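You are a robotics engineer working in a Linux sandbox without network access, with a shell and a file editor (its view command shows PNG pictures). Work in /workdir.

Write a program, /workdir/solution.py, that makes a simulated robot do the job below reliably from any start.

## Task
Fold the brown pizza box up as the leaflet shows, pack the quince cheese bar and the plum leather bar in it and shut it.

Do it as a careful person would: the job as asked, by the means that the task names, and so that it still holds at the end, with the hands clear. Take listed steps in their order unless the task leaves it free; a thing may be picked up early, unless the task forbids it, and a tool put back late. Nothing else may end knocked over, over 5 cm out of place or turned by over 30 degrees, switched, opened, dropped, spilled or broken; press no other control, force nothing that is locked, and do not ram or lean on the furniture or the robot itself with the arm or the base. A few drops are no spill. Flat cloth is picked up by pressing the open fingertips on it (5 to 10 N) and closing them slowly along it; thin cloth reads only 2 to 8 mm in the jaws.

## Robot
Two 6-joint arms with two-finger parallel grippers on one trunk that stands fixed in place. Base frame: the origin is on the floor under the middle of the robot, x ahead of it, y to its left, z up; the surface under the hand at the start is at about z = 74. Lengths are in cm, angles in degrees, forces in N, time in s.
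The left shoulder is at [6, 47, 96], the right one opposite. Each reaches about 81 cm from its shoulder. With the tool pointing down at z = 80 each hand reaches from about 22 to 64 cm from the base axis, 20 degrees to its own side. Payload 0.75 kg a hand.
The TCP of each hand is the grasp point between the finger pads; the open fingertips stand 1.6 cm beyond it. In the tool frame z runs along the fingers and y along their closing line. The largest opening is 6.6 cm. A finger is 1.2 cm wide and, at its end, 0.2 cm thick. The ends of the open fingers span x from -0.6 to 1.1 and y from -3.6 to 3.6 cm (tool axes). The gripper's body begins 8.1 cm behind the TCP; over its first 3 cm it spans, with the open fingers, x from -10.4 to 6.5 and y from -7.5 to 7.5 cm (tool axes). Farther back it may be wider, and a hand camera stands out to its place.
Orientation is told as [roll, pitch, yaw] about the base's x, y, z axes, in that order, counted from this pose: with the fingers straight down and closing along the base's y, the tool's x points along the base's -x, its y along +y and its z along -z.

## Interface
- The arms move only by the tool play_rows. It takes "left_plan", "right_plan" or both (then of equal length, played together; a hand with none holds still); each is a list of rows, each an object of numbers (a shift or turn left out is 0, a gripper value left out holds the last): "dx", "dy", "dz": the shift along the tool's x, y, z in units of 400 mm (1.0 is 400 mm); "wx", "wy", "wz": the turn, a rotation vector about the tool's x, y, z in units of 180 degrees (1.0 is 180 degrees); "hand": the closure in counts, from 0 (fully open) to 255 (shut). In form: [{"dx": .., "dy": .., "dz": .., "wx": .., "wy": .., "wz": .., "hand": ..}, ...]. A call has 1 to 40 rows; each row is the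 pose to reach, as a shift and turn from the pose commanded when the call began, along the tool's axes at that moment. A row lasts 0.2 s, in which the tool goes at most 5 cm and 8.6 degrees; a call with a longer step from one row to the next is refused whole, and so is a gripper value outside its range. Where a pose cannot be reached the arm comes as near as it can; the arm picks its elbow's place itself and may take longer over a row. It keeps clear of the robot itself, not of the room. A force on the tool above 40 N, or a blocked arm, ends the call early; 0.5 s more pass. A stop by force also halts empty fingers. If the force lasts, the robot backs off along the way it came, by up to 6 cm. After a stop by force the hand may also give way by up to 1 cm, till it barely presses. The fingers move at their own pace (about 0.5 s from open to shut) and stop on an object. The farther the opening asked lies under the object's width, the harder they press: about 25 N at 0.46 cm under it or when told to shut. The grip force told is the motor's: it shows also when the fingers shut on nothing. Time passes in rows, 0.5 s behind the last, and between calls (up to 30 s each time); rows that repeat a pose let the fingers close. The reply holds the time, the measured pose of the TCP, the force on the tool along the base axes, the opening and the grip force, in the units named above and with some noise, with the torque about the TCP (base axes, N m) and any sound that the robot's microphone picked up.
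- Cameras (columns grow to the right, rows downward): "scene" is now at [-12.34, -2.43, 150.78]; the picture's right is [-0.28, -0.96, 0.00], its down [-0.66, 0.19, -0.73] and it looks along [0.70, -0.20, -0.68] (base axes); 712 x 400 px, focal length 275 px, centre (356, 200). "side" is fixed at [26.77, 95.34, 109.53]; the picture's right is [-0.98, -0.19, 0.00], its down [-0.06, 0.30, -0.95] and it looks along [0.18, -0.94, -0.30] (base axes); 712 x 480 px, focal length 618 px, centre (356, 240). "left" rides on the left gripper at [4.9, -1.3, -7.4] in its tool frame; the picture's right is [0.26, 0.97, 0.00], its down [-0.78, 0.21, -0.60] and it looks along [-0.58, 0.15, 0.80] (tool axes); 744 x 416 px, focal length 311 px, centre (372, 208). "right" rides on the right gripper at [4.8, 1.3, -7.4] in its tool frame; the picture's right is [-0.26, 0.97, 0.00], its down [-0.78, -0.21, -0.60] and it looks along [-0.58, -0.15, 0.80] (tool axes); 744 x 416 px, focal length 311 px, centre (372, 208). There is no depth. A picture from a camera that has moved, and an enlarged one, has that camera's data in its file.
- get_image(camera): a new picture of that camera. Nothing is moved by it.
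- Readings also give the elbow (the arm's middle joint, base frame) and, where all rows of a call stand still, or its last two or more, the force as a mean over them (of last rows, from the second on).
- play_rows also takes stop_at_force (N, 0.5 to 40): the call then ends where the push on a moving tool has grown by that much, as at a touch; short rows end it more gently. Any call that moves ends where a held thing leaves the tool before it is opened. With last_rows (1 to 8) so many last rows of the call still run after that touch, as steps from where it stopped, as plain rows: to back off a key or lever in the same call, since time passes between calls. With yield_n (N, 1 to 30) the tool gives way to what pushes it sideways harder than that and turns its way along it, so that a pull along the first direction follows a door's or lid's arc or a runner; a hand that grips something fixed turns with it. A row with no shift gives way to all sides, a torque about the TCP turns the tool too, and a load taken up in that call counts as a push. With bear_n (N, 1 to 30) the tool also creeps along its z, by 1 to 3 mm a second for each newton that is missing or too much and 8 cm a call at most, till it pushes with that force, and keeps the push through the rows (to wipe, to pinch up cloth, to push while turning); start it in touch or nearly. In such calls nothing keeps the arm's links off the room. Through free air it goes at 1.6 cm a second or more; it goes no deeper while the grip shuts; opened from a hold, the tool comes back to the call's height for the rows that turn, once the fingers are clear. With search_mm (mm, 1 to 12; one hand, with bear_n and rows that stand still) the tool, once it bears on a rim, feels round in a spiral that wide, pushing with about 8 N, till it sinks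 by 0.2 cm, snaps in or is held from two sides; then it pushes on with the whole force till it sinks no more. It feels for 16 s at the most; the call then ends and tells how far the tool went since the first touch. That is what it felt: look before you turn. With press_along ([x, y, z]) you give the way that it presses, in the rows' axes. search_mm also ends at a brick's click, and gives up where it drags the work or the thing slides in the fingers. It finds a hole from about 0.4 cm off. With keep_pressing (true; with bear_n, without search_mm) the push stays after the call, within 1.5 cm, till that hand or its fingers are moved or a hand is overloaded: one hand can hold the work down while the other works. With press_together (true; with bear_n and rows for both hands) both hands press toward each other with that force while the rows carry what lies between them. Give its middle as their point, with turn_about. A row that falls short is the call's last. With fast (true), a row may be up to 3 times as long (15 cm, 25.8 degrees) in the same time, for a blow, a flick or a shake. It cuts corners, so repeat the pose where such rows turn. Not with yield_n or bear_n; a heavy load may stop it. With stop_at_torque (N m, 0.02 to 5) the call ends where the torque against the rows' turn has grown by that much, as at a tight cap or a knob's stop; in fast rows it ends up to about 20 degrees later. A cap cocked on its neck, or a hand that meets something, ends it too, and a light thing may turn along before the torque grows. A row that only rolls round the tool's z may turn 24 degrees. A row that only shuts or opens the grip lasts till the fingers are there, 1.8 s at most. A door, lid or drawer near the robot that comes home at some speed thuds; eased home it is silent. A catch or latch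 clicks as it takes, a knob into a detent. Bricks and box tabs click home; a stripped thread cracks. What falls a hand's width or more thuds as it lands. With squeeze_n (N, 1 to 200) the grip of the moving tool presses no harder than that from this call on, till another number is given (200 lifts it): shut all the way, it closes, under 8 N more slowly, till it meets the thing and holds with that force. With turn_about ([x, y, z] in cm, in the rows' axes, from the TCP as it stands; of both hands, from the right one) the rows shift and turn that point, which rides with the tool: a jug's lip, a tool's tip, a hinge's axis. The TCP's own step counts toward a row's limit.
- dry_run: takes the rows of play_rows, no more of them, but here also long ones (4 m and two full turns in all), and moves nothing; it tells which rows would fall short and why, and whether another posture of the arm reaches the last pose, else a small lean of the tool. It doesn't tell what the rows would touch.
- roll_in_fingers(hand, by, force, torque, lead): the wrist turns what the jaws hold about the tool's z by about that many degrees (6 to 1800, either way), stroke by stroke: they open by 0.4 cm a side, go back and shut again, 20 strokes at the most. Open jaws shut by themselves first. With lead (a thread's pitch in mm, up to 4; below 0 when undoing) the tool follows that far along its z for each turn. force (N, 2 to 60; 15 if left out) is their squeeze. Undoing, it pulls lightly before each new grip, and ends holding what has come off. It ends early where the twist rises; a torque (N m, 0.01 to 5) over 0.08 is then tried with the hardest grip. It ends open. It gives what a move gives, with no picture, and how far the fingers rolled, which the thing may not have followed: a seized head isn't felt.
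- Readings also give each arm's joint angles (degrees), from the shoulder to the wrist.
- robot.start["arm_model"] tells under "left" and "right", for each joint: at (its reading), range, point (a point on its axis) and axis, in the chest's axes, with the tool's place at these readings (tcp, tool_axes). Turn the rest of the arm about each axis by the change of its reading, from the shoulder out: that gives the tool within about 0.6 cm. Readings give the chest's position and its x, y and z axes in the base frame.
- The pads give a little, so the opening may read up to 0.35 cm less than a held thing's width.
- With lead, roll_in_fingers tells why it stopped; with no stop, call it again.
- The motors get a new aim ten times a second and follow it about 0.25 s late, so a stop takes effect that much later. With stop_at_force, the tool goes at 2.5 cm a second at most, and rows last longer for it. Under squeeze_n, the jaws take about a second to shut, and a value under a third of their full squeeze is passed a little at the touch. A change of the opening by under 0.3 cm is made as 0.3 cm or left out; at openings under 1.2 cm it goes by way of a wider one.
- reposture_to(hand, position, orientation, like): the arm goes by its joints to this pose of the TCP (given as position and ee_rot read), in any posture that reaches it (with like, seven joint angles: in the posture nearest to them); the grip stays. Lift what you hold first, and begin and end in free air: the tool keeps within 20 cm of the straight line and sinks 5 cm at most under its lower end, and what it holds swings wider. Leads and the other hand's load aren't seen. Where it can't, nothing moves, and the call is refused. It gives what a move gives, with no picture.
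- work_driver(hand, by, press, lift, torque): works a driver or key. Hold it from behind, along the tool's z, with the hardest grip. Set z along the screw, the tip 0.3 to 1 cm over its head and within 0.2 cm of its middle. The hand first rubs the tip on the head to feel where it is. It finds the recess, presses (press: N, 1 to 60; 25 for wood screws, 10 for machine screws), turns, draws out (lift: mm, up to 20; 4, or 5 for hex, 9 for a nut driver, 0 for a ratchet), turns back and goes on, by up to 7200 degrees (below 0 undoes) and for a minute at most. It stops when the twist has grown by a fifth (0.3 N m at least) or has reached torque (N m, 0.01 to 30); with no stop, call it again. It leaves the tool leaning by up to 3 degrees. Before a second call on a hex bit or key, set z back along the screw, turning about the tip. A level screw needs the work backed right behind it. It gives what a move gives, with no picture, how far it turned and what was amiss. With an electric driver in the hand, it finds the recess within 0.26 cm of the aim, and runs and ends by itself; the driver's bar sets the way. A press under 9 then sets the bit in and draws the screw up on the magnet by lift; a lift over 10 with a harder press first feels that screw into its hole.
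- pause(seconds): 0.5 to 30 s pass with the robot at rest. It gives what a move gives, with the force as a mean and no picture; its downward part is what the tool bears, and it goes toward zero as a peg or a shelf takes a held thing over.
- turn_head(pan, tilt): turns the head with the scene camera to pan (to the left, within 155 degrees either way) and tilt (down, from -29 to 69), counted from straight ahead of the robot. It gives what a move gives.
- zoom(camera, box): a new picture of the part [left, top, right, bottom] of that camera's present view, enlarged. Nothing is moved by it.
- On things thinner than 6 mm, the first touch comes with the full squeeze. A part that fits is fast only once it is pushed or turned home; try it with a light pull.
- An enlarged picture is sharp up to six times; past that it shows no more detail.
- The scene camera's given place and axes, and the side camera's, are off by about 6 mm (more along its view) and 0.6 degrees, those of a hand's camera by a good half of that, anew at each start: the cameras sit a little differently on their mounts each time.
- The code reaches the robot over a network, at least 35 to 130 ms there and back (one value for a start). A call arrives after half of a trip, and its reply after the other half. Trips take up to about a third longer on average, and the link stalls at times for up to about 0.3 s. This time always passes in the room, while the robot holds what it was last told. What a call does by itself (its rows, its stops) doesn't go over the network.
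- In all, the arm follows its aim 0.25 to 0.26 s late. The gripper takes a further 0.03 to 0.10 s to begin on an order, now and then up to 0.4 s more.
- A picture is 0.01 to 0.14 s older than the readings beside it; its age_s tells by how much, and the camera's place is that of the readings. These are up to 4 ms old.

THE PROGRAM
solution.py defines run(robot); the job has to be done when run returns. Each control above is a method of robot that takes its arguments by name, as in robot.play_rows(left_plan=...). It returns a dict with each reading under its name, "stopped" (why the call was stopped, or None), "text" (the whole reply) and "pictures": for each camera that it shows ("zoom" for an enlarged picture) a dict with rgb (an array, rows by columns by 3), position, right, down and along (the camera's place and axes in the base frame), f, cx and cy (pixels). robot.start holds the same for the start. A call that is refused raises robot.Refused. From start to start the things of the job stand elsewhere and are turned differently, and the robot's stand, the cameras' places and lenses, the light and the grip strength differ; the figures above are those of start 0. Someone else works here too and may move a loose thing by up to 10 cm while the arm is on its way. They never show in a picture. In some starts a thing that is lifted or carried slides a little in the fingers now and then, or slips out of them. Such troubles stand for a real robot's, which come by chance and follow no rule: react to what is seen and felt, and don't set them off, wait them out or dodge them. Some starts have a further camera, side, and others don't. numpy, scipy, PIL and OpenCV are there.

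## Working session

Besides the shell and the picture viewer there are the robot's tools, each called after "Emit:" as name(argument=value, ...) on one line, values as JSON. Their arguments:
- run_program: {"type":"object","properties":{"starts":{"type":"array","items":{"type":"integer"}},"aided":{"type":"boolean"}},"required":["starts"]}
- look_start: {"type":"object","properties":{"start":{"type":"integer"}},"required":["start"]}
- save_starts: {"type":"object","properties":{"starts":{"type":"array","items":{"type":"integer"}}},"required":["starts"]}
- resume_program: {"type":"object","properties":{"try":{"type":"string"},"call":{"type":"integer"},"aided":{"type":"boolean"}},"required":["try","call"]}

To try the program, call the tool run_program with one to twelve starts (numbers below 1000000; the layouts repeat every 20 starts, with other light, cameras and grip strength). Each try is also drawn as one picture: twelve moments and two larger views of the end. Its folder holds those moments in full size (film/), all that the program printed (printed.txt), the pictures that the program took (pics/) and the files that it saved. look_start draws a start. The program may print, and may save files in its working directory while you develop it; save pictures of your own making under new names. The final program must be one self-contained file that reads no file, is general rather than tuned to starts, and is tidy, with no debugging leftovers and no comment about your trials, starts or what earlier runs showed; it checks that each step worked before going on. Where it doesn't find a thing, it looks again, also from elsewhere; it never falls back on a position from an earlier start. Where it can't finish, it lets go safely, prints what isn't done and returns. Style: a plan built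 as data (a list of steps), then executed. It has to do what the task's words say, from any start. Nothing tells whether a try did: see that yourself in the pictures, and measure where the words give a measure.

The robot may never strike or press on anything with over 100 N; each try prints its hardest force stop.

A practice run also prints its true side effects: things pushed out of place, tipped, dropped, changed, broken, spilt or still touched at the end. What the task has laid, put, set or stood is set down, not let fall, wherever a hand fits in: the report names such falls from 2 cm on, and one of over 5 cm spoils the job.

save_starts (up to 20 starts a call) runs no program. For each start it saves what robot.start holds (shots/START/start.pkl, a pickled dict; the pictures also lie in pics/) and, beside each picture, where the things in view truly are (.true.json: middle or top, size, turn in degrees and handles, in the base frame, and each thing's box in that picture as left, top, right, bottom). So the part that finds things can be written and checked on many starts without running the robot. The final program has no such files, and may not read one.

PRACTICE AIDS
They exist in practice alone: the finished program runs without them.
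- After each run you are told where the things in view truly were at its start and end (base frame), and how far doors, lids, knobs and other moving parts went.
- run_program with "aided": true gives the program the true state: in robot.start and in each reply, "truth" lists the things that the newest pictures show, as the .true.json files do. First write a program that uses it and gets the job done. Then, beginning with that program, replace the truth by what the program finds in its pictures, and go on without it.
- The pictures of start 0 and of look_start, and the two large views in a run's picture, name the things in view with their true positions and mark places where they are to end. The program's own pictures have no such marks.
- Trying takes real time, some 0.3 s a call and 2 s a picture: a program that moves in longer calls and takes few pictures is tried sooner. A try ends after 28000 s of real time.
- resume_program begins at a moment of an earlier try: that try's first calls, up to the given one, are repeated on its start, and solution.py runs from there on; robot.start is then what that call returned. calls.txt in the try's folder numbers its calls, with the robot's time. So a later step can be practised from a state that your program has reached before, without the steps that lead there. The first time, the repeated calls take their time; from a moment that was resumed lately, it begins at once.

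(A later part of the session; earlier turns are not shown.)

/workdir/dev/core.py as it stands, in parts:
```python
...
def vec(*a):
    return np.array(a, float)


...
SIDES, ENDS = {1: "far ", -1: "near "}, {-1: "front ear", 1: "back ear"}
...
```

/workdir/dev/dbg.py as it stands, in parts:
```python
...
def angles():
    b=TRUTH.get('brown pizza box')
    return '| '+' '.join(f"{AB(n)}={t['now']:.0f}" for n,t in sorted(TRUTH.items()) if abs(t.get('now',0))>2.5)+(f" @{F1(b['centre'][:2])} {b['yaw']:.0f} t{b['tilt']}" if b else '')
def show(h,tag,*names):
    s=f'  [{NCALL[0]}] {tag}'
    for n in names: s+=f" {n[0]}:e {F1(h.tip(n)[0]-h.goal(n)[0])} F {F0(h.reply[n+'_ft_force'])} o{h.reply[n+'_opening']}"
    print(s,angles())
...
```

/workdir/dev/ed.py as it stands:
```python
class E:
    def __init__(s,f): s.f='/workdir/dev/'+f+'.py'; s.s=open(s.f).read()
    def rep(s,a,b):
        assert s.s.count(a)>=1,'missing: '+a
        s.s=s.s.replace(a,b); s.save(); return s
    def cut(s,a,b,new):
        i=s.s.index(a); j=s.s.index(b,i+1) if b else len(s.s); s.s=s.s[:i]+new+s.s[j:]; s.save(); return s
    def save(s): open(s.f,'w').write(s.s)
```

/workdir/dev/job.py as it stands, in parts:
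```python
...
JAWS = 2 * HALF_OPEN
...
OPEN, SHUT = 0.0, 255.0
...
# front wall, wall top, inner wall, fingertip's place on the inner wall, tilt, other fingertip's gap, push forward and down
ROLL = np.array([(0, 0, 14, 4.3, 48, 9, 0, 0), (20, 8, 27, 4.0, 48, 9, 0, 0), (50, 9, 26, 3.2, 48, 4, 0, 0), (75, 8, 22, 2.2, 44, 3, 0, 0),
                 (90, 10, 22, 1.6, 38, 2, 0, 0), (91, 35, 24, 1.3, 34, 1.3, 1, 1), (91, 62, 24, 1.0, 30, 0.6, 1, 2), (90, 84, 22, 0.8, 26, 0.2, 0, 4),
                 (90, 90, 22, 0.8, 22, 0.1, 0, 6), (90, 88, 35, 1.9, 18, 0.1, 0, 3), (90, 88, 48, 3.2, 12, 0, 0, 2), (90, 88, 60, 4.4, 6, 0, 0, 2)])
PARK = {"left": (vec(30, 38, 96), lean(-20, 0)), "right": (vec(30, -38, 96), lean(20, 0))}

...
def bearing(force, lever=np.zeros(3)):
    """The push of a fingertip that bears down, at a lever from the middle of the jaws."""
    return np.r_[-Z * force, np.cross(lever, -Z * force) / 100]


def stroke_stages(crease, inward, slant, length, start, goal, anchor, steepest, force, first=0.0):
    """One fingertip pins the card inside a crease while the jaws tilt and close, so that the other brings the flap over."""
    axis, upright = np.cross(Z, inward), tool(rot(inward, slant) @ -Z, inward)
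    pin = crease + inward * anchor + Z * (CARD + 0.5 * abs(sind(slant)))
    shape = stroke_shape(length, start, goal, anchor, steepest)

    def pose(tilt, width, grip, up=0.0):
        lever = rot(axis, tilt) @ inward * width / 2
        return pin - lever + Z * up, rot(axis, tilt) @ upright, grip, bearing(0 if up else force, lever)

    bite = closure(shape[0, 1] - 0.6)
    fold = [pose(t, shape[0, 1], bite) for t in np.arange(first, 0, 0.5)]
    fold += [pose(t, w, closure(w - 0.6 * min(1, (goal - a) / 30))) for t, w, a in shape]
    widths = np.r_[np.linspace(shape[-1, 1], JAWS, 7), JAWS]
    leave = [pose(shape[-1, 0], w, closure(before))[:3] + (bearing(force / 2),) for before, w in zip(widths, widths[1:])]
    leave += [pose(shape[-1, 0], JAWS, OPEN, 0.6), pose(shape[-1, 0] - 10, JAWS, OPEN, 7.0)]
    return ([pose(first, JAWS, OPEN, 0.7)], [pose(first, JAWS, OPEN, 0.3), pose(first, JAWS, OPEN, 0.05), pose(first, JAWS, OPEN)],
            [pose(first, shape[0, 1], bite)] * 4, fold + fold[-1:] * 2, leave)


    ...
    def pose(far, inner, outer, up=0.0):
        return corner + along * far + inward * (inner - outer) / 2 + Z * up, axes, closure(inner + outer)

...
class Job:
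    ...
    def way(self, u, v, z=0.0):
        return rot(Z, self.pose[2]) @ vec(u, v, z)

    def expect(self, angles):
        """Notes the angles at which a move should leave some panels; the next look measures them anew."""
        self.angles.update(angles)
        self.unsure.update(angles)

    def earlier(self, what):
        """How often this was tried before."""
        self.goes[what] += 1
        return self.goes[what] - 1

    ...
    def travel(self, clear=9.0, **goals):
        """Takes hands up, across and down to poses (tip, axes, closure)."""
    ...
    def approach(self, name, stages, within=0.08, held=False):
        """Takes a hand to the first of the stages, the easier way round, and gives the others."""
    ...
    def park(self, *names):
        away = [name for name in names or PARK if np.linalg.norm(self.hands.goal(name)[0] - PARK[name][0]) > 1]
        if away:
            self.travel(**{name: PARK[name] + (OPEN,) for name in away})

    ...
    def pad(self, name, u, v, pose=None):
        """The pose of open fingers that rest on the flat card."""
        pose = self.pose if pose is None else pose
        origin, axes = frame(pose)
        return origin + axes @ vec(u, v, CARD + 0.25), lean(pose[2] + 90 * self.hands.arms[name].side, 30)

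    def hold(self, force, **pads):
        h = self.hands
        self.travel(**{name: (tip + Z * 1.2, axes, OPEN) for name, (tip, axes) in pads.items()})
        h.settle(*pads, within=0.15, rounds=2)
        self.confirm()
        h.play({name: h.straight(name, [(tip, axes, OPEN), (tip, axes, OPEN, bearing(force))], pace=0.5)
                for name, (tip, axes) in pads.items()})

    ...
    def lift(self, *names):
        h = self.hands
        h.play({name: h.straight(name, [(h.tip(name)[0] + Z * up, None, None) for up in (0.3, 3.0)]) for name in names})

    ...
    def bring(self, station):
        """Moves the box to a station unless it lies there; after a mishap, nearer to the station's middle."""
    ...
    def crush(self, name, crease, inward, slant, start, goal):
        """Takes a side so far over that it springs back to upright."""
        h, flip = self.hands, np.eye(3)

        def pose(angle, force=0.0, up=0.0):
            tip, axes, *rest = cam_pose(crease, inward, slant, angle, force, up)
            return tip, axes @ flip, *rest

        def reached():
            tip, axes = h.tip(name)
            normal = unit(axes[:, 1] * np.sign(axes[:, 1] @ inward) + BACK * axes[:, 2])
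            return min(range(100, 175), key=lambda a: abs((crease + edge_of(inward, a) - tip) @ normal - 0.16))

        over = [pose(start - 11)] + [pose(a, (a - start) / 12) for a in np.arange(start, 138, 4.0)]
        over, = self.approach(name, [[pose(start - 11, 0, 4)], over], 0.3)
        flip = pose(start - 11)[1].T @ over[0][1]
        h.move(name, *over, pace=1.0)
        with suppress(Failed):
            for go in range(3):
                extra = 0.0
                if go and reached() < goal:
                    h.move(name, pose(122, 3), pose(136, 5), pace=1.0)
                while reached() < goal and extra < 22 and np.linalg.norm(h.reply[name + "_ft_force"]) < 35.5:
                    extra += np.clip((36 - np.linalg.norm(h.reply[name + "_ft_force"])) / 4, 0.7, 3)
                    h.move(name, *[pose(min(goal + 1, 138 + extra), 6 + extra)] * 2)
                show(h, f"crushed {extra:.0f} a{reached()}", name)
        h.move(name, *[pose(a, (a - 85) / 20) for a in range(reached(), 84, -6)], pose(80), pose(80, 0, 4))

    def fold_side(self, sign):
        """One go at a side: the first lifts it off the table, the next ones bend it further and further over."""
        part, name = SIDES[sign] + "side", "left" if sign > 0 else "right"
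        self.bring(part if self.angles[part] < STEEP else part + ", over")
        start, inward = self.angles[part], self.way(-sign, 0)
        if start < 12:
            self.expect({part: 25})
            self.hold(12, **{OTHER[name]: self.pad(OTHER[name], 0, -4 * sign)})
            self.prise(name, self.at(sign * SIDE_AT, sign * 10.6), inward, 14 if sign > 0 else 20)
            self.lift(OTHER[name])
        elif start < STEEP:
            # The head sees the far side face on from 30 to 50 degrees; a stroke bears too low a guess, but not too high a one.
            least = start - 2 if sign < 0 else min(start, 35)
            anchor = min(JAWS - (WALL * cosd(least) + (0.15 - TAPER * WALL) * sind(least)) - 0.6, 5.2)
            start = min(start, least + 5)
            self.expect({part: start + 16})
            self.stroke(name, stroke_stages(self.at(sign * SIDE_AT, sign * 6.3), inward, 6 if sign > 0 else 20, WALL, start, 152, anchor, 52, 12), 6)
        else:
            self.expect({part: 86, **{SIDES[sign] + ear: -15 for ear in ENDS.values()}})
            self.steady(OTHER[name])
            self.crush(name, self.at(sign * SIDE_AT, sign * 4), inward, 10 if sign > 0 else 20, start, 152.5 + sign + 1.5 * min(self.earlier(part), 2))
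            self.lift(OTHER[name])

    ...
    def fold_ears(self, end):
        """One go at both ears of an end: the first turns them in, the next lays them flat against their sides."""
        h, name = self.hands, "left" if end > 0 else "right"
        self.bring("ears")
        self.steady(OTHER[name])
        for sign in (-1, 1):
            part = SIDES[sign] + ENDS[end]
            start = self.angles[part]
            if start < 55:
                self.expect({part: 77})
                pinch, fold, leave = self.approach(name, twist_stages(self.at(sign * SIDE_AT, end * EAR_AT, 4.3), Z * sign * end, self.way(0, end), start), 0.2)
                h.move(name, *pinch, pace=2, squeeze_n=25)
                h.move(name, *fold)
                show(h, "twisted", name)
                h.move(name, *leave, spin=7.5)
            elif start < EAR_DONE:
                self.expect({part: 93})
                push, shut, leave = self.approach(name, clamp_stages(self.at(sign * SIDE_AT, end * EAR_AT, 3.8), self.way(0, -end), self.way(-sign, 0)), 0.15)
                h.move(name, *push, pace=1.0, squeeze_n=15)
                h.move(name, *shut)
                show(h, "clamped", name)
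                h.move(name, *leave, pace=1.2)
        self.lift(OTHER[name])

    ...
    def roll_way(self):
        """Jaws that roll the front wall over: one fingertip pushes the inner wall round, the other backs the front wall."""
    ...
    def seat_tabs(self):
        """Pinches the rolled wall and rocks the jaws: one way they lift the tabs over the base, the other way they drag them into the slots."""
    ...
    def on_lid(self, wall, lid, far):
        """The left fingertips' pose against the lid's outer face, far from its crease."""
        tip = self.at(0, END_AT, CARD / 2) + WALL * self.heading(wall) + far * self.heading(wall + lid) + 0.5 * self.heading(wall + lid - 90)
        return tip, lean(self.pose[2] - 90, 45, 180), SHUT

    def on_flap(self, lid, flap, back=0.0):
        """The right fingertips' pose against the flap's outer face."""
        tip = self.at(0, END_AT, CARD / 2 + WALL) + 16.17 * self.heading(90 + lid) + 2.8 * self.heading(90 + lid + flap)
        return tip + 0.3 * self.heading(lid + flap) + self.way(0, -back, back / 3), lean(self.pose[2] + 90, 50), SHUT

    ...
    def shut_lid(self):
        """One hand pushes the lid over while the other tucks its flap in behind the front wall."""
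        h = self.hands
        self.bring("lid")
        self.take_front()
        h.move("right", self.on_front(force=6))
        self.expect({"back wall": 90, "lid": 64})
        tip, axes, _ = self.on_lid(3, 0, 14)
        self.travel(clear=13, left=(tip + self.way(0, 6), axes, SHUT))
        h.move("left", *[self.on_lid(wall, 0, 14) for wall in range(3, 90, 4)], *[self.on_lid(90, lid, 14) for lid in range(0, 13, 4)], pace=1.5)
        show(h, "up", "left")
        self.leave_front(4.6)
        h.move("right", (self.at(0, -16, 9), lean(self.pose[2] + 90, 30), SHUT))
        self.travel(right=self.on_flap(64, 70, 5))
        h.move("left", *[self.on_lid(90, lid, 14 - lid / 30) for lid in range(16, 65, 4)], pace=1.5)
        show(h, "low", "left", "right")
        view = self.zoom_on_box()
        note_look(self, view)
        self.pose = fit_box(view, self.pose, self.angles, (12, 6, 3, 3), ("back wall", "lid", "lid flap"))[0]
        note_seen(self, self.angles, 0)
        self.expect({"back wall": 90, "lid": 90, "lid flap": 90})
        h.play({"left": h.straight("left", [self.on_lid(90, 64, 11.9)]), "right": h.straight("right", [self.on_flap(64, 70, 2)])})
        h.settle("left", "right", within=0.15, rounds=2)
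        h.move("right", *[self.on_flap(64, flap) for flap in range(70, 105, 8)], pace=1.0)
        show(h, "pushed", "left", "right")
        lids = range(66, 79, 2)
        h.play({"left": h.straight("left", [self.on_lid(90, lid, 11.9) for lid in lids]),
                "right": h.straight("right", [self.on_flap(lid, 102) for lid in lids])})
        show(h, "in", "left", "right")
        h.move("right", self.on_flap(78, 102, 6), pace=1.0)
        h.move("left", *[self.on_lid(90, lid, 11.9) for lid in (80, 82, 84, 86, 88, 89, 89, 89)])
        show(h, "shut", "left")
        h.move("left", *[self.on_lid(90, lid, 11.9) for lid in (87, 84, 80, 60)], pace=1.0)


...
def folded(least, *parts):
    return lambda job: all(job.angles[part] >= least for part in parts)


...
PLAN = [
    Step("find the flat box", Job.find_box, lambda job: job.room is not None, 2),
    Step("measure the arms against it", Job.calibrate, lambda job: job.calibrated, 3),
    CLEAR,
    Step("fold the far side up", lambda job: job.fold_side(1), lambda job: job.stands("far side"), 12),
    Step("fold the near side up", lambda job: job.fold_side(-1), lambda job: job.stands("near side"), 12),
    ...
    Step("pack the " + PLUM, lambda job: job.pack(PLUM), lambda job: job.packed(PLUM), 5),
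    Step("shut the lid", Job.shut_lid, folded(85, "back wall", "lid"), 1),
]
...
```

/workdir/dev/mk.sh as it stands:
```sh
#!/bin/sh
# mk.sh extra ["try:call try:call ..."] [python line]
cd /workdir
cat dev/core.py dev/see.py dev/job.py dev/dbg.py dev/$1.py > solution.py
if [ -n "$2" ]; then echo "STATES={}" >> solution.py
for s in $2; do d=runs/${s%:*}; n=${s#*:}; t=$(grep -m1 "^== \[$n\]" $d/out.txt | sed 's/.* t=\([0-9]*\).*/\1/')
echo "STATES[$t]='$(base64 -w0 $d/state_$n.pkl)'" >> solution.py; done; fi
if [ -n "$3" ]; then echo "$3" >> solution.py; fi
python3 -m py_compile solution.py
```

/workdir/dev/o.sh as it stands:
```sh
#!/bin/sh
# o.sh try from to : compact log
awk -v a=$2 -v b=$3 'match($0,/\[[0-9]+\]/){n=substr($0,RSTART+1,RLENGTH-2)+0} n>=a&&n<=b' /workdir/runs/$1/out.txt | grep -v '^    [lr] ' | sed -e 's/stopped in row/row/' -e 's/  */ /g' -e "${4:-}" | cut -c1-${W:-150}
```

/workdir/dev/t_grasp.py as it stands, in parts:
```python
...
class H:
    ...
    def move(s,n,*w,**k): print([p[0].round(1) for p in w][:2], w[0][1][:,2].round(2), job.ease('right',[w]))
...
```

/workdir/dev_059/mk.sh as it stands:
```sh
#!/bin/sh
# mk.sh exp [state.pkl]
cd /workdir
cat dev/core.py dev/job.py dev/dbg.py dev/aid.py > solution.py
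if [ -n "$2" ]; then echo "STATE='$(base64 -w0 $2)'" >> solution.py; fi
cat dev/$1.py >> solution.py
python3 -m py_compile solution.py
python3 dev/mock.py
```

```bash
cd /workdir
python3 - <<'E'
import sys; sys.path.insert(0,'/workdir/dev')
from ed import E
j=E('job')
j.rep("""    leave += [pose(shape[-1, 0], JAWS, OPEN, 0.6), pose(shape[-1, 0] - 10, JAWS, OPEN, 7.0)]
""","""    leave += [pose(t, JAWS, OPEN)[:3] + (bearing(force / 3),) for t in np.linspace(shape[-1, 0], 1, 10)]
    leave += [pose(1, JAWS, OPEN, up) for up in (0.6, 7.0)]
""")
j.cut("ROLL = np.array(","PARK = ","""ROLL = np.array([(0, 0, 14, 4.3, 48, 9, 0, 0), (20, 8, 27, 4.0, 48, 9, 0, 0), (50, 9, 26, 3.2, 48, 4, 0, 0), (75, 8, 22, 2.2, 44, 3, 0, 0),
                 (90, 10, 22, 1.6, 38, 2, 0, 0), (90, 35, 24, 1.6, 34, 1.3, 0.5, 1), (90, 62, 24, 1.6, 30, 0.6, 0.5, 2), (90, 84, 22, 1.6, 26, 0.3, 0, 4),
                 (90, 90, 30, 1.6, 22, 0.2, 0, 5), (90, 90, 45, 1.7, 18, 0.1, 0, 4), (90, 90, 58, 2.2, 12, 0.1, 0, 3), (90, 88, 66, 4.0, 6, 0, 0, 2)])
""")
j.cut("        with suppress(Failed):\n            for go in range(3):\n                extra = 0.0","        h.move(name, *[pose(a, (a - 85) / 20)","""        with suppress(Failed):
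            for go in range(3):
                extra = 0.0
                if go and reached() < goal:
                    h.move(name, pose(122, 3), pose(136, 5), pace=1.0)
                while reached() < goal and extra < 22 and np.linalg.norm(h.reply[name + "_ft_force"]) < 35.5:
                    extra += np.clip(min((36 - np.linalg.norm(h.reply[name + "_ft_force"])) / 4, (goal - reached()) / 1.5), 0.7, 3)
                    h.move(name, *[pose(min(goal + 1, 138 + extra), 6 + extra)] * 2)
        show(h, f"crushed {extra:.0f} a{reached()} t{np.degrees(np.arctan2(-h.tip(name)[1][:, 2] @ inward, -h.tip(name)[1][2, 2])):.0f}", name)
""")
j.rep("152.5 + sign + 1.5 * min(self.earlier(part), 2))","151 + 2 * sign + min(self.earlier(part), 2))")
j.rep("self.expect({part: 86, **{SIDES[sign] + ear: -15","self.expect({part: 87, **{SIDES[sign] + ear: -15")
j.rep("self.way(0, end), start), 0.2)","self.way(0, end), max(start, -12)), 0.2)")
j.rep("""        self.expect({"back wall": 90, "lid": 64})
        tip, axes, _ = self.on_lid(3, 0, 14)
        self.travel(clear=13, left=(tip + self.way(0, 6), axes, SHUT))
        h.move("left", *[self.on_lid(wall, 0, 14) for wall in range(3, 90, 4)], *[self.on_lid(90, lid, 14) for lid in range(0, 13, 4)], pace=1.5)
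""","""        wall, lid = min(self.angles["back wall"] - 7, 80), min(self.angles["lid"], 40)
        self.expect({"back wall": 90, "lid": 64})
        tip, axes, _ = self.on_lid(wall, lid, 14)
        self.travel(clear=13, left=(tip + self.way(0, 6), axes, SHUT))
        h.move("left", *[self.on_lid(a, lid, 14) for a in np.arange(wall, 90, 4)], *[self.on_lid(90, a, 14) for a in np.arange(lid, lid + 13, 4)], pace=1.5)
""")
j.rep("for lid in range(16, 65, 4)], pace=1.5)","for lid in np.r_[lid + 16:64:4, 64]], pace=1.5)")
j.rep("""        h.move("right", *[self.on_flap(64, flap) for flap in range(70, 105, 8)], pace=1.0)""","""        h.move("right", *[self.on_flap(64, flap) for flap in range(72, 113, 8)], pace=1.0)""")
j.rep("lids = range(66, 79, 2)","lids = range(66, 77, 2)")
j.rep("[self.on_flap(lid, 102) for lid in lids]","[self.on_flap(lid, 112) for lid in lids]")
j.rep("self.on_flap(78, 102, 6)","self.on_flap(76, 112, 6)")
j.rep("for lid in (80, 82, 84, 86, 88, 89, 89, 89)]","for lid in (78, 80, 82, 84, 86, 88, 89, 89, 89)]")
j.rep("""Job.shut_lid, folded(85, "back wall", "lid"), 1)""","""Job.shut_lid, folded(85, "back wall", "lid"), 4)""")
E
cat > dev/x1.py <<'E'
def fold_front(self):
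    h = self.hands
    self.bring("walls")
    self.hold(15, left=self.pad("left", 0, 2))
    rise, tuck = self.approach("right", self.roll_way(), 0.15)
    self.expect({"front wall": 50, "wall top": 40, "inner wall": 30})
    h.move("right", *rise[:11], pace=1.2, spin=3, squeeze_n=200); show(h, "r", "right")
    for k in range(11,len(rise),5): h.move("right", *rise[k:k+5], pace=1.2, spin=3); show(h, "r", "right")
    self.lift("left")
    self.park("left")
    for k in range(0,len(tuck),5): h.move("right", *tuck[k:k+5], pace=1.2, spin=3); show(h, "t", "right")
    self.seat_tabs()
    raise SystemExit
PLAN[9]=PLAN[9]._replace(act=fold_front,goes=1)
E
sh dev/mk.sh plain && export OMP_NUM_THREADS=1 OPENBLAS_NUM_THREADS=1 && python3 dev/mock.py 0 15; sh dev/mk.sh x1 "074_start4:450 070_start10:420"
```

```text
0 plays 195 FAILED
   Not done: fold the far side up; fold the near side up; turn the back ears in; lift the end of the inner wall; turn the front ears 
15 plays 208 FAILED
   Not done: fold the far side up; fold the near side up; turn the back ears in; lift the end of the inner wall; turn the front ears 
```

```bash
cd /workdir && python3 - <<'E'
import sys; sys.path.insert(0,'/workdir/dev')
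from ed import E
j=E('job')
j.rep("least = start - 2 if sign < 0 else min(start, 35)","least = start - 2 if sign < 0 or start > 52 else min(start, 35)")
E
sh dev/mk.sh plain && export OMP_NUM_THREADS=1 OPENBLAS_NUM_THREADS=1 && python3 dev/mock.py 0 15; sh dev/mk.sh x1 "074_start4:450 070_start10:420"; for s in 3 5 10 15 17 2 4; do grep -h 'look' runs/074_start$s/out.txt | grep -o 'FaS=[0-9()]*' | head -5 | tr '\n' ' '; grep -h 'look' runs/074_start$s/out.txt | grep -o ' NS=[0-9()]*' | head -5 | tr '\n' ' '; echo; done
```

```text
0 plays 541 q [ 48. -35.  90.] ok
15 plays 554 p [ 56. -22.  90.] q [ 48. -35.  90.] ok
FaS=24 FaS=47(36) FaS=45(36) FaS=52(48) FaS=60(57)  NS=21  NS=35  NS=51  NS=70(73)  NS=81(92) 
FaS=4 FaS=27 FaS=42(36) FaS=57 FaS=61  NS=1  NS=21  NS=35  NS=51  NS=72 
FaS=5 FaS=27(30) FaS=48(43) FaS=57 FaS=57(54)  NS=22  NS=37  NS=53  NS=73  NS=102(89) 
FaS=5 FaS=28 FaS=46(41) FaS=58 FaS=60(58)  NS=20  NS=35  NS=52  NS=70  NS=88 
FaS=25 FaS=46(36) FaS=57(54) FaS=60 FaS=89  NS=21  NS=37  NS=52  NS=69(72)  NS=88 
FaS=24 FaS=47(37) FaS=58(55) FaS=58(55) FaS=60(58)  NS=23  NS=36  NS=54  NS=67(64)  NS=86 
FaS=25 FaS=42(36) FaS=55 FaS=58 FaS=60  NS=22  NS=35  NS=49  NS=65(68)  NS=87 
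```

Emit:
resume_program(try="074_start4", call=450, aided=true)

```text
start 4: the program ran to its end; ended at 860 s after 27 calls; force stops 0; side effects: sweets box front is still touched; sweets box inner is still touched; picture: runs/075_start4/film.png
truly, at the start (base frame, cm): brown pizza box middle [43.6, 7.5, 74.1], turned -14.0 degrees; quince cheese bar middle [50.6, -26.1, 74.8], turned 36.0 degrees; brown pizza box inside top [43.6, 7.6, 74.3], turned -14.0 degrees; plum leather bar middle [61.8, -9.4, 74.8], turned 165.0 degrees; brown pizza box left side middle [32.8, 10.1, 74.1], turned to -0.0 degrees (shut 90.0, open 0.0); brown pizza box inner wall middle [39.2, -10.0, 74.1], turned to -0.0 degrees (shut 90.0, open 0.0); brown pizza box left back ear middle [35.5, 21.1, 74.1], turned to 0.0 degrees (shut 90.0, open 0.0); brown pizza box left front ear middle [30.1, -0.8, 74.1], turned to -0.0 degrees (shut 90.0, open 0.0); brown pizza box wall top middle [40.0, -6.9, 74.1], turned to -0.0 degrees (shut 90.0, open 0.0); brown pizza box back wall middle [46.3, 18.7, 74.1], turned to -0.0 degrees (shut 90.0, open 0.0); brown pizza box front wall middle [40.8, -3.8, 74.1], turned to -0.0 degrees (shut 90.0, open 0.0); brown pizza box right side middle [54.3, 4.8, 74.1], turned to -0.0 degrees (shut 90.0, open 0.0); brown pizza box right front ear middle [51.6, -6.1, 74.1], turned to -0.0 degrees (shut 90.0, open 0.0); brown pizza box left lid wing middle [39.4, 32.2, 74.1], turned to 0.0 degrees (shut 90.0, open 0.0); brown pizza box right back ear middle [57.0, 15.7, 74.1], turned to 0.0 degrees (shut 90.0, open 0.0); brown pizza box lid middle [49.0, 29.4, 74.1], turned to 0.0 degrees (shut 90.0, open 0.0)
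truly, at the end (base frame, cm): brown pizza box middle [36.7, 1.0, 74.2], turned 0.0 degrees; quince cheese bar middle [50.8, -33.0, 74.8], turned 87.0 degrees; brown pizza box inside top [36.7, 1.2, 74.4], turned 0.0 degrees; plum leather bar middle [61.8, -9.4, 74.8], turned 165.0 degrees; brown pizza box inner wall middle [36.8, -7.1, 77.2], turned to 100.7 degrees (shut 90.0, open 0.0); brown pizza box front wall middle [36.8, -7.7, 77.1], turned to 89.7 degrees (shut 90.0, open 0.0); brown pizza box wall top middle [36.8, -7.4, 80.0], turned to 79.6 degrees (shut 90.0, open 0.0); brown pizza box right front ear middle [42.1, -7.3, 77.1], turned to 89.6 degrees (shut 90.0, open 0.0); brown pizza box left front ear middle [31.5, -7.4, 77.1], turned to 89.6 degrees (shut 90.0, open 0.0); brown pizza box right side middle [44.9, 1.0, 77.1], turned to 89.0 degrees (shut 90.0, open 0.0); brown pizza box left side middle [28.5, 0.9, 77.1], turned to 89.0 degrees (shut 90.0, open 0.0); brown pizza box right back ear middle [41.9, 9.2, 77.3], turned to 91.5 degrees (shut 90.0, open 0.0); brown pizza box left back ear middle [31.4, 9.2, 77.3], turned to 91.5 degrees (shut 90.0, open 0.0); brown pizza box back wall middle [36.7, 12.6, 74.3], turned to -0.9 degrees (shut 90.0, open 0.0); brown pizza box lid flap middle [36.5, 34.2, 74.2], turned to 0.2 degrees (shut 90.0, open 0.0); brown pizza box left lid wing middle [26.6, 23.9, 74.2], turned to 0.2 degrees (shut 90.0, open 0.0)
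truly, parts that move: brown pizza box left side turns from 90 (shut) to 0 (open) degrees: -0 at the start, -0.1 to 152.9 on the way, 89 at the end; brown pizza box inner wall turns from 90 (shut) to 0 (open) degrees: -0 at the start, -0.3 to 107.3 on the way, 100.7 at the end; brown pizza box left back ear turns from 90 (shut) to 0 (open) degrees: 0 at the start, -39.8 to 172 on the way, 91.5 at the end; brown pizza box left front ear turns from 90 (shut) to 0 (open) degrees: -0 at the start, -39.5 to 172 on the way, 89.6 at the end; brown pizza box wall top turns from 90 (shut) to 0 (open) degrees: -0 at the start, -0.3 to 97.1 on the way, 79.6 at the end; brown pizza box back wall turns from 90 (shut) to 0 (open) degrees: -0 at the start, -1.4 to 0.5 on the way, -0.9 at the end; brown pizza box front wall turns from 90 (shut) to 0 (open) degrees: -0 at the start, -1.9 to 90.5 on the way, 89.7 at the end; brown pizza box right side turns from 90 (shut) to 0 (open) degrees: -0 at the start, -0 to 153.2 on the way, 89 at the end
```

Emit:
resume_program(try="070_start10", call=420, aided=true)

```text
start 10: the program ran to its end; ended at 808 s after 33 calls; force stops 2, the hardest at 40 N; side effects: sweets box front is still touched; sweets box inner is still touched; picture: runs/076_start10/film.png
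truly, at the start (base frame, cm): brown pizza box middle [31.9, 11.3, 74.1], turned -7.0 degrees; quince cheese bar middle [26.0, -18.7, 74.8], turned 66.0 degrees; brown pizza box inside top [31.9, 11.5, 74.3], turned -7.0 degrees; plum leather bar middle [56.8, -10.6, 74.8], turned 22.0 degrees; brown pizza box back wall middle [33.4, 22.8, 74.1], turned to -0.0 degrees (shut 90.0, open 0.0); brown pizza box right back ear middle [44.3, 21.1, 74.1], turned to 0.0 degrees (shut 90.0, open 0.0); brown pizza box lid middle [34.8, 33.8, 74.1], turned to 0.0 degrees (shut 90.0, open 0.0); brown pizza box right side middle [42.8, 9.9, 74.1], turned to -0.0 degrees (shut 90.0, open 0.0); brown pizza box left back ear middle [22.4, 23.9, 74.1], turned to 0.0 degrees (shut 90.0, open 0.0); brown pizza box right lid wing middle [44.7, 32.8, 74.1], turned to 0.0 degrees (shut 90.0, open 0.0); brown pizza box left side middle [20.9, 12.7, 74.1], turned to -0.0 degrees (shut 90.0, open 0.0); brown pizza box left lid wing middle [24.9, 35.4, 74.1], turned to 0.0 degrees (shut 90.0, open 0.0); brown pizza box front wall middle [30.4, -0.2, 74.1], turned to -0.0 degrees (shut 90.0, open 0.0); brown pizza box right front ear middle [41.4, -1.3, 74.1], turned to -0.0 degrees (shut 90.0, open 0.0); brown pizza box lid flap middle [36.1, 44.2, 74.1], turned to 0.0 degrees (shut 90.0, open 0.0); brown pizza box wall top middle [30.0, -3.4, 74.1], turned to -0.0 degrees (shut 90.0, open 0.0)
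truly, at the end (base frame, cm): brown pizza box middle [36.0, 1.7, 74.2], turned 2.0 degrees; quince cheese bar middle [31.8, -43.9, 74.8], turned 89.0 degrees; brown pizza box inside top [36.0, 1.9, 74.4], turned 2.0 degrees; plum leather bar middle [56.8, -10.6, 74.8], turned 22.0 degrees; brown pizza box inner wall middle [36.2, -6.4, 77.2], turned to 100.7 degrees (shut 90.0, open 0.0); brown pizza box front wall middle [36.2, -7.0, 77.1], turned to 89.7 degrees (shut 90.0, open 0.0); brown pizza box wall top middle [36.2, -6.7, 80.0], turned to 79.7 degrees (shut 90.0, open 0.0); brown pizza box right front ear middle [41.5, -6.5, 77.1], turned to 89.6 degrees (shut 90.0, open 0.0); brown pizza box left front ear middle [30.9, -6.8, 77.1], turned to 89.6 degrees (shut 90.0, open 0.0); brown pizza box right side middle [44.2, 1.9, 77.1], turned to 88.8 degrees (shut 90.0, open 0.0); brown pizza box left side middle [27.8, 1.4, 77.1], turned to 88.8 degrees (shut 90.0, open 0.0); brown pizza box right back ear middle [41.0, 10.0, 77.3], turned to 92.4 degrees (shut 90.0, open 0.0); brown pizza box left back ear middle [30.5, 9.7, 77.3], turned to 92.4 degrees (shut 90.0, open 0.0); brown pizza box back wall middle [35.7, 13.3, 74.3], turned to -0.9 degrees (shut 90.0, open 0.0); brown pizza box lid flap middle [35.1, 34.9, 74.2], turned to 0.4 degrees (shut 90.0, open 0.0); brown pizza box left lid wing middle [25.4, 24.4, 74.2], turned to 0.2 degrees (shut 90.0, open 0.0)
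truly, parts that move: brown pizza box back wall turns from 90 (shut) to 0 (open) degrees: -0 at the start, -1.3 to 0.6 on the way, -0.9 at the end; brown pizza box right back ear turns from 90 (shut) to 0 (open) degrees: 0 at the start, -24.2 to 172 on the way, 92.4 at the end; brown pizza box lid turns from 90 (shut) to 0 (open) degrees: 0 at the start, -0.2 to 1 on the way, -0 at the end; brown pizza box right side turns from 90 (shut) to 0 (open) degrees: -0 at the start, -0 to 148.1 on the way, 88.8 at the end; brown pizza box left back ear turns from 90 (shut) to 0 (open) degrees: 0 at the start, -30.7 to 172 on the way, 92.4 at the end; brown pizza box right lid wing turns from 90 (shut) to 0 (open) degrees: 0 at the start, 0 to 0.5 on the way, 0.5 at the end; brown pizza box left side turns from 90 (shut) to 0 (open) degrees: -0 at the start, -0 to 150.9 on the way, 88.8 at the end; brown pizza box left lid wing turns from 90 (shut) to 0 (open) degrees: 0 at the start, 0 to 0.2 on the way, 0.2 at the end
```

```bash
cd /workdir && for t in 075_start4 076_start10; do W=170 sh dev/o.sh $t 0 999 's/ [FN]BE=[0-9]*//g'; done
```

```text
== [450] roll the front wall over the ears and lock its tabs t=814 | FFE=92 IW=14 NFE=93 @36.7,0.4 1 t0
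 [461] r r:e 0.5,-0.2,0.1 F 5,0,-7 o0.0 | FFE=92 FaS=88 FW=48 IW=28 NFE=93 NS=88 WT=9 @36.7,0.6 1 t0
 [462] r r:e 0.5,-0.1,0.2 F -8,-7,4 o2.82 | FFE=92 FaS=88 FW=73 IW=24 NFE=93 NS=88 WT=7 @36.7,0.6 1 t0
 [463] r r:e 0.4,-0.1,0.4 F -6,-7,4 o3.81 | FFE=92 FaS=88 FW=88 IW=23 NFE=93 NS=88 WT=6 @36.7,0.6 1 t0
 [464] r r:e 0.4,-0.0,0.5 F -5,-7,7 o3.77 | FFE=92 FaS=88 FW=90 IW=33 NFE=93 NS=88 WT=14 @36.7,0.6 1 t0
 [465] r r:e 0.4,0.2,0.6 F -7,-8,7 o3.54 | FFE=92 FaS=88 FW=90 IW=36 NFE=93 NS=88 WT=35 @36.7,0.7 1 t0
 [466] r r:e 0.4,-0.0,0.3 F -6,-6,6 o3.06 | FFE=92 FaS=88 FW=86 IW=35 NFE=93 NS=88 WT=67 @36.6,0.7 1 t0
 [467] r r:e 0.4,0.0,0.4 F -7,-6,8 o2.79 | FFE=93 FaS=88 FW=85 IW=35 NFE=94 NS=88 WT=75 @36.6,0.7 1 t0
 [471] t r:e 0.4,-0.0,0.5 F -7,-9,9 o2.52 | FFE=89 FaS=90 FW=84 IW=39 NFE=89 NS=90 WT=81 @36.6,0.7 1 t0
 [472] t r:e 0.4,0.2,0.5 F -7,-8,8 o2.31 | FFE=90 FaS=90 FW=88 IW=38 NFE=90 NS=90 WT=96 @36.6,0.7 1 t0
 [473] t r:e 0.5,0.2,0.7 F -5,-8,7 o2.69 | FFE=90 FaS=90 FW=89 IW=51 NFE=90 NS=90 WT=97 @36.6,0.7 1 t0
 [474] pinched r:e 0.4,0.8,1.1 F -7,-10,6 o2.04 | FFE=90 FaS=90 FW=89 IW=66 NFE=90 NS=90 WT=95 @36.6,0.7 1 t0
 [475] rock up r:e 0.5,0.6,1.1 F -8,-10,9 o1.02 | FFE=90 FaS=90 FW=90 IW=107 NFE=90 NS=90 WT=70 @36.7,1.0 0 t0
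 [476] TEXT None heard: click, click
 [476] rock -3 r:e 0.5,0.6,0.9 F -7,-9,19 o0.85 | FFE=90 FaS=89 FW=90 IW=101 NFE=90 NS=89 WT=80 @36.7,1.0 0 t0
== [420] roll the front wall over the ears and lock its tabs t=756 | FFE=93 IW=11 NFE=92 @36.0,1.5 2 t0
 [433] r r:e 0.2,-0.2,-0.1 F 3,-0,-8 o0.0 | FFE=93 FaS=83 FW=48 IW=26 NFE=92 NS=86 WT=9 @36.0,1.6 2 t0
 [434] r r:e 0.2,-0.3,0.0 F -9,-8,4 o2.76 | FFE=93 FaS=83 FW=72 IW=23 NFE=92 NS=86 WT=7 @36.0,1.6 2 t0
 [435] r r:e 0.3,-0.2,0.1 F -6,-8,5 o3.68 | FFE=93 FaS=83 FW=88 IW=20 NFE=92 NS=86 WT=6 @36.0,1.6 2 t0
 [436] r r:e 0.3,-0.0,0.3 F -9,-10,8 o3.69 | FFE=94 FaS=83 FW=91 IW=31 NFE=99 NS=86 WT=14 @36.0,1.6 2 t0
 [437] r r:e 0.3,0.1,0.5 F -7,-8,8 o3.45 | FFE=96 FaS=83 FW=91 IW=33 NFE=103 NS=86 WT=38 @36.0,1.6 2 t0
 [438] r r:e 0.3,0.2,0.5 F -5,-5,9 o3.08 | FFE=96 FaS=83 FW=90 IW=34 NFE=93 NS=86 WT=57 @36.0,1.6 2 t0
 [439] r r:e 0.3,0.3,0.7 F -6,-5,12 o2.91 | FFE=97 FaS=84 FW=91 IW=42 NFE=97 NS=86 WT=57 @36.0,1.6 2 t0
 [443] t r:e 0.3,0.1,0.4 F -6,-7,8 o2.43 | FFE=90 FaS=88 FW=87 IW=46 NFE=90 NS=88 WT=77 @36.0,1.6 2 t0
 [444] t r:e 0.3,0.2,0.4 F -6,-7,7 o2.41 | FFE=90 FaS=89 FW=88 IW=46 NFE=90 NS=89 WT=88 @36.0,1.6 2 t0
 [445] t r:e 0.1,0.1,0.2 F -6,-8,6 o2.68 | FFE=90 FaS=89 FW=89 IW=64 NFE=90 NS=89 WT=89 @36.0,1.6 2 t0
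 [446] TEXT row 2 (right hand): the held thing left
 [449] pinched r:e -0.0,0.5,0.5 F -8,-10,5 o2.12 | FFE=90 FaS=89 FW=89 IW=74 NFE=90 NS=89 WT=89 @36.0,1.4 1 t0
 [450] rock up r:e 0.1,0.3,0.5 F -9,-10,7 o0.94 | FFE=90 FaS=88 FW=90 IW=110 NFE=90 NS=89 WT=69 @36.0,1.7 2 t0
 [451] rock -3 r:e 0.1,0.3,0.4 F -6,-8,16 o0.87 | FFE=90 FaS=89 FW=90 IW=101 NFE=90 NS=89 WT=79 @36.0,1.8 2 t0
 [452] TEXT None heard: click, click
 [452] rock -9 r:e 0.1,0.3,0.4 F -8,-12,18 o0.97 | FFE=90 FaS=89 FW=90 IW=101 NFE=90 NS=89 WT=80 @36.0,1.8 2 t0
```

```bash
cd /workdir && python3 - <<'E'
import sys; sys.path.insert(0,'/workdir/dev')
from ed import E
j=E('job')
j.rep("for v in np.linspace(-4.0, 2.9, 8)]","for v in np.linspace(-9.0, 3.6, 14)]")
j.rep("[pose(vec(2.3, 7.8), 40, 4.8), way[31]]","[pose(vec(2.8, 7.6), 38, 4.4), way[31]]")
j.rep("""        def ease(name, spot):
            pads""","""        if self.angles["front wall"] > 25:
            choices = {"left": [(0, 2), (0, 12)]}

        def ease(name, spot):
            pads""")
j.rep("""(8, -6)]}

        if self""","""(8, -6)]}
        if self""")
j.rep("""        show(h, "dragged", "left", "right")""","""        show(h, "dragged", *spots)""")
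E
sh dev/mk.sh plain && export OMP_NUM_THREADS=1 OPENBLAS_NUM_THREADS=1 && (JIT=1 python3 dev/mock.py 1 6 8 9 11 & JIT=1 python3 dev/mock.py 13 14 16 19; wait)
```

```text
13 plays 572 p [ 56. -30.  90.] q [ 34. -44.   0.] ok
14 plays 571 p [ 56. -23.  90.] q [ 48. -35.  90.] ok
16 plays 571 q [ 58. -13.  90.] p [ 50. -33.   0.] ok
19 plays 571 p [ 56. -14.  90.] q [ 48. -35.  90.] ok
1 plays 572 p [ 56. -12.  90.] q [ 56. -25.  90.] ok
6 plays 571 q [ 32. -44.   0.] q [ 36. -14.  93.] ok
8 plays 571 p [ 56. -24.  90.] q [ 48. -35.  90.] ok
9 plays 570 p [ 32. -44.   0.] q [ 58. -16.  90.] ok
11 plays 576 p [ 56. -12.  90.] q [ 50. -33.   0.] ok
```

Emit:
run_program(starts=[1,3,5,15,6,8,9,11,13,14,16,19], aided=true)

```text
start 1: the program ran to its end; ended at 1349 s after 698 calls; force stops 3, the hardest at 50 N; side effects: none; picture: runs/077_start1/film.png
truly, at the start (base frame, cm): brown pizza box middle [28.3, 23.7, 74.1], turned 15.0 degrees; quince cheese bar middle [32.9, -3.7, 74.8], turned -55.0 degrees; brown pizza box inside top [28.2, 23.9, 74.3], turned 15.0 degrees; plum leather bar middle [44.8, -9.4, 74.8], turned 150.0 degrees; brown pizza box inner wall middle [32.9, 6.3, 74.1], turned to -0.0 degrees (shut 90.0, open 0.0); brown pizza box wall top middle [32.1, 9.4, 74.1], turned to -0.0 degrees (shut 90.0, open 0.0); brown pizza box front wall middle [31.3, 12.5, 74.1], turned to -0.0 degrees (shut 90.0, open 0.0); brown pizza box left front ear middle [20.5, 10.0, 74.1], turned to -0.0 degrees (shut 90.0, open 0.0); brown pizza box right back ear middle [36.1, 37.4, 74.1], turned to 0.0 degrees (shut 90.0, open 0.0); brown pizza box right side middle [39.0, 26.6, 74.1], turned to -0.0 degrees (shut 90.0, open 0.0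); brown pizza box right front ear middle [41.9, 15.7, 74.1], turned to -0.0 degrees (shut 90.0, open 0.0); brown pizza box right lid wing middle [32.0, 48.5, 74.1], turned to 0.0 degrees (shut 90.0, open 0.0); brown pizza box back wall middle [25.3, 34.9, 74.1], turned to -0.0 degrees (shut 90.0, open 0.0); brown pizza box left side middle [17.6, 20.9, 74.1], turned to -0.0 degrees (shut 90.0, open 0.0); brown pizza box lid middle [22.5, 45.6, 74.1], turned to -0.0 degrees (shut 90.0, open 0.0); pizza box leaflet middle [66.3, 21.5, 87.3], turned -87.0 degrees
truly, at the end (base frame, cm): brown pizza box middle [35.2, -12.4, 74.1], turned 4.0 degrees; quince cheese bar middle [38.7, -11.8, 75.1], turned -178.0 degrees; brown pizza box inside top [35.2, -12.2, 74.3], turned 4.0 degrees; plum leather bar middle [32.5, -12.4, 75.1], turned -176.0 degrees; brown pizza box wall top middle [35.8, -20.7, 80.0], turned to 82.8 degrees (shut 90.0, open 0.0); brown pizza box lid flap middle [32.9, 18.3, 80.2], turned to 72.9 degrees (shut 90.0, open 0.0); brown pizza box left front ear middle [30.6, -21.1, 77.1], turned to 89.6 degrees (shut 90.0, open 0.0); brown pizza box front wall middle [35.8, -21.1, 77.1], turned to 89.6 degrees (shut 90.0, open 0.0); brown pizza box inner wall middle [35.7, -20.3, 77.2], turned to 96.4 degrees (shut 90.0, open 0.0); brown pizza box right front ear middle [41.0, -20.3, 77.1], turned to 89.6 degrees (shut 90.0, open 0.0); brown pizza box left side middle [27.0, -13.0, 77.1], turned to 89.7 degrees (shut 90.0, open 0.0); brown pizza box left lid wing middle [26.3, 9.4, 78.7], turned to 101.6 degrees (shut 90.0, open 0.0); brown pizza box right lid wing middle [41.1, 10.5, 78.8], turned to 93.6 degrees (shut 90.0, open 0.0); brown pizza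 box lid middle [33.5, 10.0, 76.5], turned to -1.4 degrees (shut 90.0, open 0.0); brown pizza box right side middle [43.3, -11.8, 77.1], turned to 89.2 degrees (shut 90.0, open 0.0); brown pizza box left back ear middle [29.4, -4.5, 77.1], turned to 90.7 degrees (shut 90.0, open 0.0)
truly, parts that move: brown pizza box inner wall turns from 90 (shut) to 0 (open) degrees: -0 at the start, -0.5 to 108.9 on the way, 96.4 at the end; brown pizza box wall top turns from 90 (shut) to 0 (open) degrees: -0 at the start, -0.3 to 97.1 on the way, 82.8 at the end; brown pizza box front wall turns from 90 (shut) to 0 (open) degrees: -0 at the start, -3.4 to 90.4 on the way, 89.6 at the end; brown pizza box left front ear turns from 90 (shut) to 0 (open) degrees: -0 at the start, -39.2 to 172 on the way, 89.6 at the end; brown pizza box right back ear turns from 90 (shut) to 0 (open) degrees: 0 at the start, -45.5 to 172 on the way, 91.5 at the end; brown pizza box right side turns from 90 (shut) to 0 (open) degrees: -0 at the start, -0 to 154.4 on the way, 89.2 at the end; brown pizza box right front ear turns from 90 (shut) to 0 (open) degrees: -0 at the start, -45.2 to 172 on the way, 89.6 at the end; brown pizza box right lid wing turns from 90 (shut) to 0 (open) degrees: 0 at the start, 0 to 172 on the way, 93.6 at the end
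[673] Could not shut the lid at this go: stopped in row 3 (left hand): the force on the tool passed its limit at 50 N (the readings are 
[683] Could not shut the lid at this go: the box does not look as it should
[688] Could not shut the lid at this go: the box does not look as it should
[693] Could not shut the lid at this go: the box does not look as it should
[698] Could not shut the lid at this go: the box does not look as it should
[698] Not done: shut the lid

start 3: the program ran to its end; ended at 1384 s after 723 calls; force stops 5, the hardest at 61 N; side effects: none; picture: runs/077_start3/film.png
truly, at the start (base frame, cm): brown pizza box middle [32.0, 10.5, 74.1], turned -17.0 degrees; quince cheese bar middle [27.5, -15.1, 74.8], turned -73.0 degrees; brown pizza box inside top [32.0, 10.7, 74.3], turned -17.0 degrees; plum leather bar middle [37.1, -25.4, 74.8], turned -176.0 degrees; brown pizza box back wall middle [35.4, 21.6, 74.1], turned to -0.0 degrees (shut 90.0, open 0.0); brown pizza box right side middle [42.6, 7.3, 74.1], turned to -0.0 degrees (shut 90.0, open 0.0); brown pizza box left side middle [21.4, 13.7, 74.1], turned to -0.0 degrees (shut 90.0, open 0.0); brown pizza box right back ear middle [45.8, 18.0, 74.1], turned to 0.0 degrees (shut 90.0, open 0.0); brown pizza box left back ear middle [24.7, 24.5, 74.1], turned to 0.0 degrees (shut 90.0, open 0.0); brown pizza box front wall middle [28.6, -0.6, 74.1], turned to -0.0 degrees (shut 90.0, open 0.0); brown pizza box right front ear middle [39.2, -3.5, 74.1], turned to -0.0 degrees (shut 90.0, open 0.0); brown pizza box inner wall middle [26.7, -6.7, 74.1], turned to -0.0 degrees (shut 90.0, open 0.0); brown pizza box wall top middle [27.6, -3.7, 74.1], turned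 to -0.0 degrees (shut 90.0, open 0.0); brown pizza box left front ear middle [18.1, 3.0, 74.1], turned to -0.0 degrees (shut 90.0, open 0.0); brown pizza box lid middle [38.6, 32.1, 74.1], turned to 0.0 degrees (shut 90.0, open 0.0); pizza box leaflet middle [61.9, 8.3, 87.3], turned -87.0 degrees
truly, at the end (base frame, cm): brown pizza box middle [35.5, -13.1, 74.1], turned 5.0 degrees; quince cheese bar middle [38.7, -12.6, 75.1], turned -171.0 degrees; brown pizza box inside top [35.5, -13.0, 74.3], turned 5.0 degrees; plum leather bar middle [32.7, -12.8, 75.1], turned -175.0 degrees; brown pizza box wall top middle [36.3, -21.5, 80.0], turned to 84.5 degrees (shut 90.0, open 0.0); brown pizza box left front ear middle [31.0, -21.9, 77.1], turned to 89.6 degrees (shut 90.0, open 0.0); brown pizza box front wall middle [36.3, -21.8, 77.1], turned to 89.5 degrees (shut 90.0, open 0.0); brown pizza box inner wall middle [36.2, -21.1, 77.2], turned to 94.8 degrees (shut 90.0, open 0.0); brown pizza box lid flap middle [32.9, 17.8, 79.5], turned to 71.6 degrees (shut 90.0, open 0.0); brown pizza box right front ear middle [41.5, -21.0, 77.1], turned to 89.6 degrees (shut 90.0, open 0.0); brown pizza box left side middle [27.4, -13.8, 77.1], turned to 89.7 degrees (shut 90.0, open 0.0); brown pizza box right side middle [43.7, -12.4, 77.1], turned to 88.9 degrees (shut 90.0, open 0.0); brown pizza box left lid wing middle [26.3, 8.7, 78.3], turned to 99.5 degrees (shut 90.0, open 0.0); brown pizza box right lid wing middle [41.1, 10.0, 78.4], turned to 93.6 degrees (shut 90.0, open 0.0); brown pizza box lid middle [33.6, 9.3, 76.1], turned to -1.4 degrees (shut 90.0, open 0.0); brown pizza box left back ear middle [29.6, -5.4, 77.1], turned to 91.3 degrees (shut 90.0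, open 0.0)
truly, parts that move: brown pizza box back wall turns from 90 (shut) to 0 (open) degrees: -0 at the start, -2.5 to 13.2 on the way, 8.8 at the end; brown pizza box right side turns from 90 (shut) to 0 (open) degrees: -0 at the start, -0 to 153.7 on the way, 88.9 at the end; brown pizza box left side turns from 90 (shut) to 0 (open) degrees: -0 at the start, -0 to 152.4 on the way, 89.7 at the end; brown pizza box right back ear turns from 90 (shut) to 0 (open) degrees: 0 at the start, -43.1 to 172 on the way, 91.4 at the end; brown pizza box left back ear turns from 90 (shut) to 0 (open) degrees: 0 at the start, -39.5 to 172 on the way, 91.3 at the end; brown pizza box front wall turns from 90 (shut) to 0 (open) degrees: -0 at the start, -1.7 to 90.4 on the way, 89.5 at the end; brown pizza box right front ear turns from 90 (shut) to 0 (open) degrees: -0 at the start, -42.8 to 172 on the way, 89.6 at the end; brown pizza box inner wall turns from 90 (shut) to 0 (open) degrees: -0 at the start, -0.4 to 108.7 on the way, 94.8 at the end
[269] Could not fold the near side up at this go: stopped in row 6 (right hand): the force on the tool passed its limit at 46 N (the rea
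[686] Could not shut the lid at this go: stopped in row 6 (left hand): the force on the tool passed its limit at 42 N (the readings are 
[703] Could not shut the lid at this go: stopped in row 2 (left hand): the force on the tool passed its limit at 61 N (the readings are 
[713] Could not shut the lid at this go: the box does not look as it should
[718] Could not shut the lid at this go: the box does not look as it should
[723] Could not shut the lid at this go: the box does not look as it should
[723] Not done: shut the lid

start 5: the program ran to its end; ended at 1356 s after 714 calls; force stops 7, the hardest at 58 N; side effects: none; picture: runs/077_start5/film.png
truly, at the start (base frame, cm): brown pizza box middle [44.6, 8.8, 74.1], turned -21.0 degrees; quince cheese bar middle [42.1, -19.7, 74.8], turned 64.0 degrees; brown pizza box inside top [44.7, 8.9, 74.3], turned -21.0 degrees; plum leather bar middle [56.0, -16.8, 74.8], turned 120.0 degrees; brown pizza box left side middle [34.3, 12.8, 74.1], turned to -0.0 degrees (shut 90.0, open 0.0); brown pizza box inner wall middle [38.1, -8.0, 74.1], turned to -0.0 degrees (shut 90.0, open 0.0); brown pizza box left back ear middle [38.4, 23.3, 74.1], turned to 0.0 degrees (shut 90.0, open 0.0); brown pizza box left front ear middle [30.2, 2.3, 74.1], turned to -0.0 degrees (shut 90.0, open 0.0); brown pizza box wall top middle [39.2, -5.0, 74.1], turned to -0.0 degrees (shut 90.0, open 0.0); brown pizza box right front ear middle [50.8, -5.7, 74.1], turned to -0.0 degrees (shut 90.0, open 0.0); brown pizza box back wall middle [48.8, 19.6, 74.1], turned to -0.0 degrees (shut 90.0, open 0.0); brown pizza box front wall middle [40.4, -2.0, 74.1], turned to -0.0 degrees (shut 90.0, open 0.0);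 brown pizza box left lid wing middle [43.7, 33.8, 74.1], turned to 0.0 degrees (shut 90.0, open 0.0); brown pizza box right side middle [54.9, 4.8, 74.1], turned to -0.0 degrees (shut 90.0, open 0.0); brown pizza box lid middle [52.9, 29.9, 74.1], turned to 0.0 degrees (shut 90.0, open 0.0); brown pizza box right back ear middle [59.0, 15.3, 74.1], turned to 0.0 degrees (shut 90.0, open 0.0)
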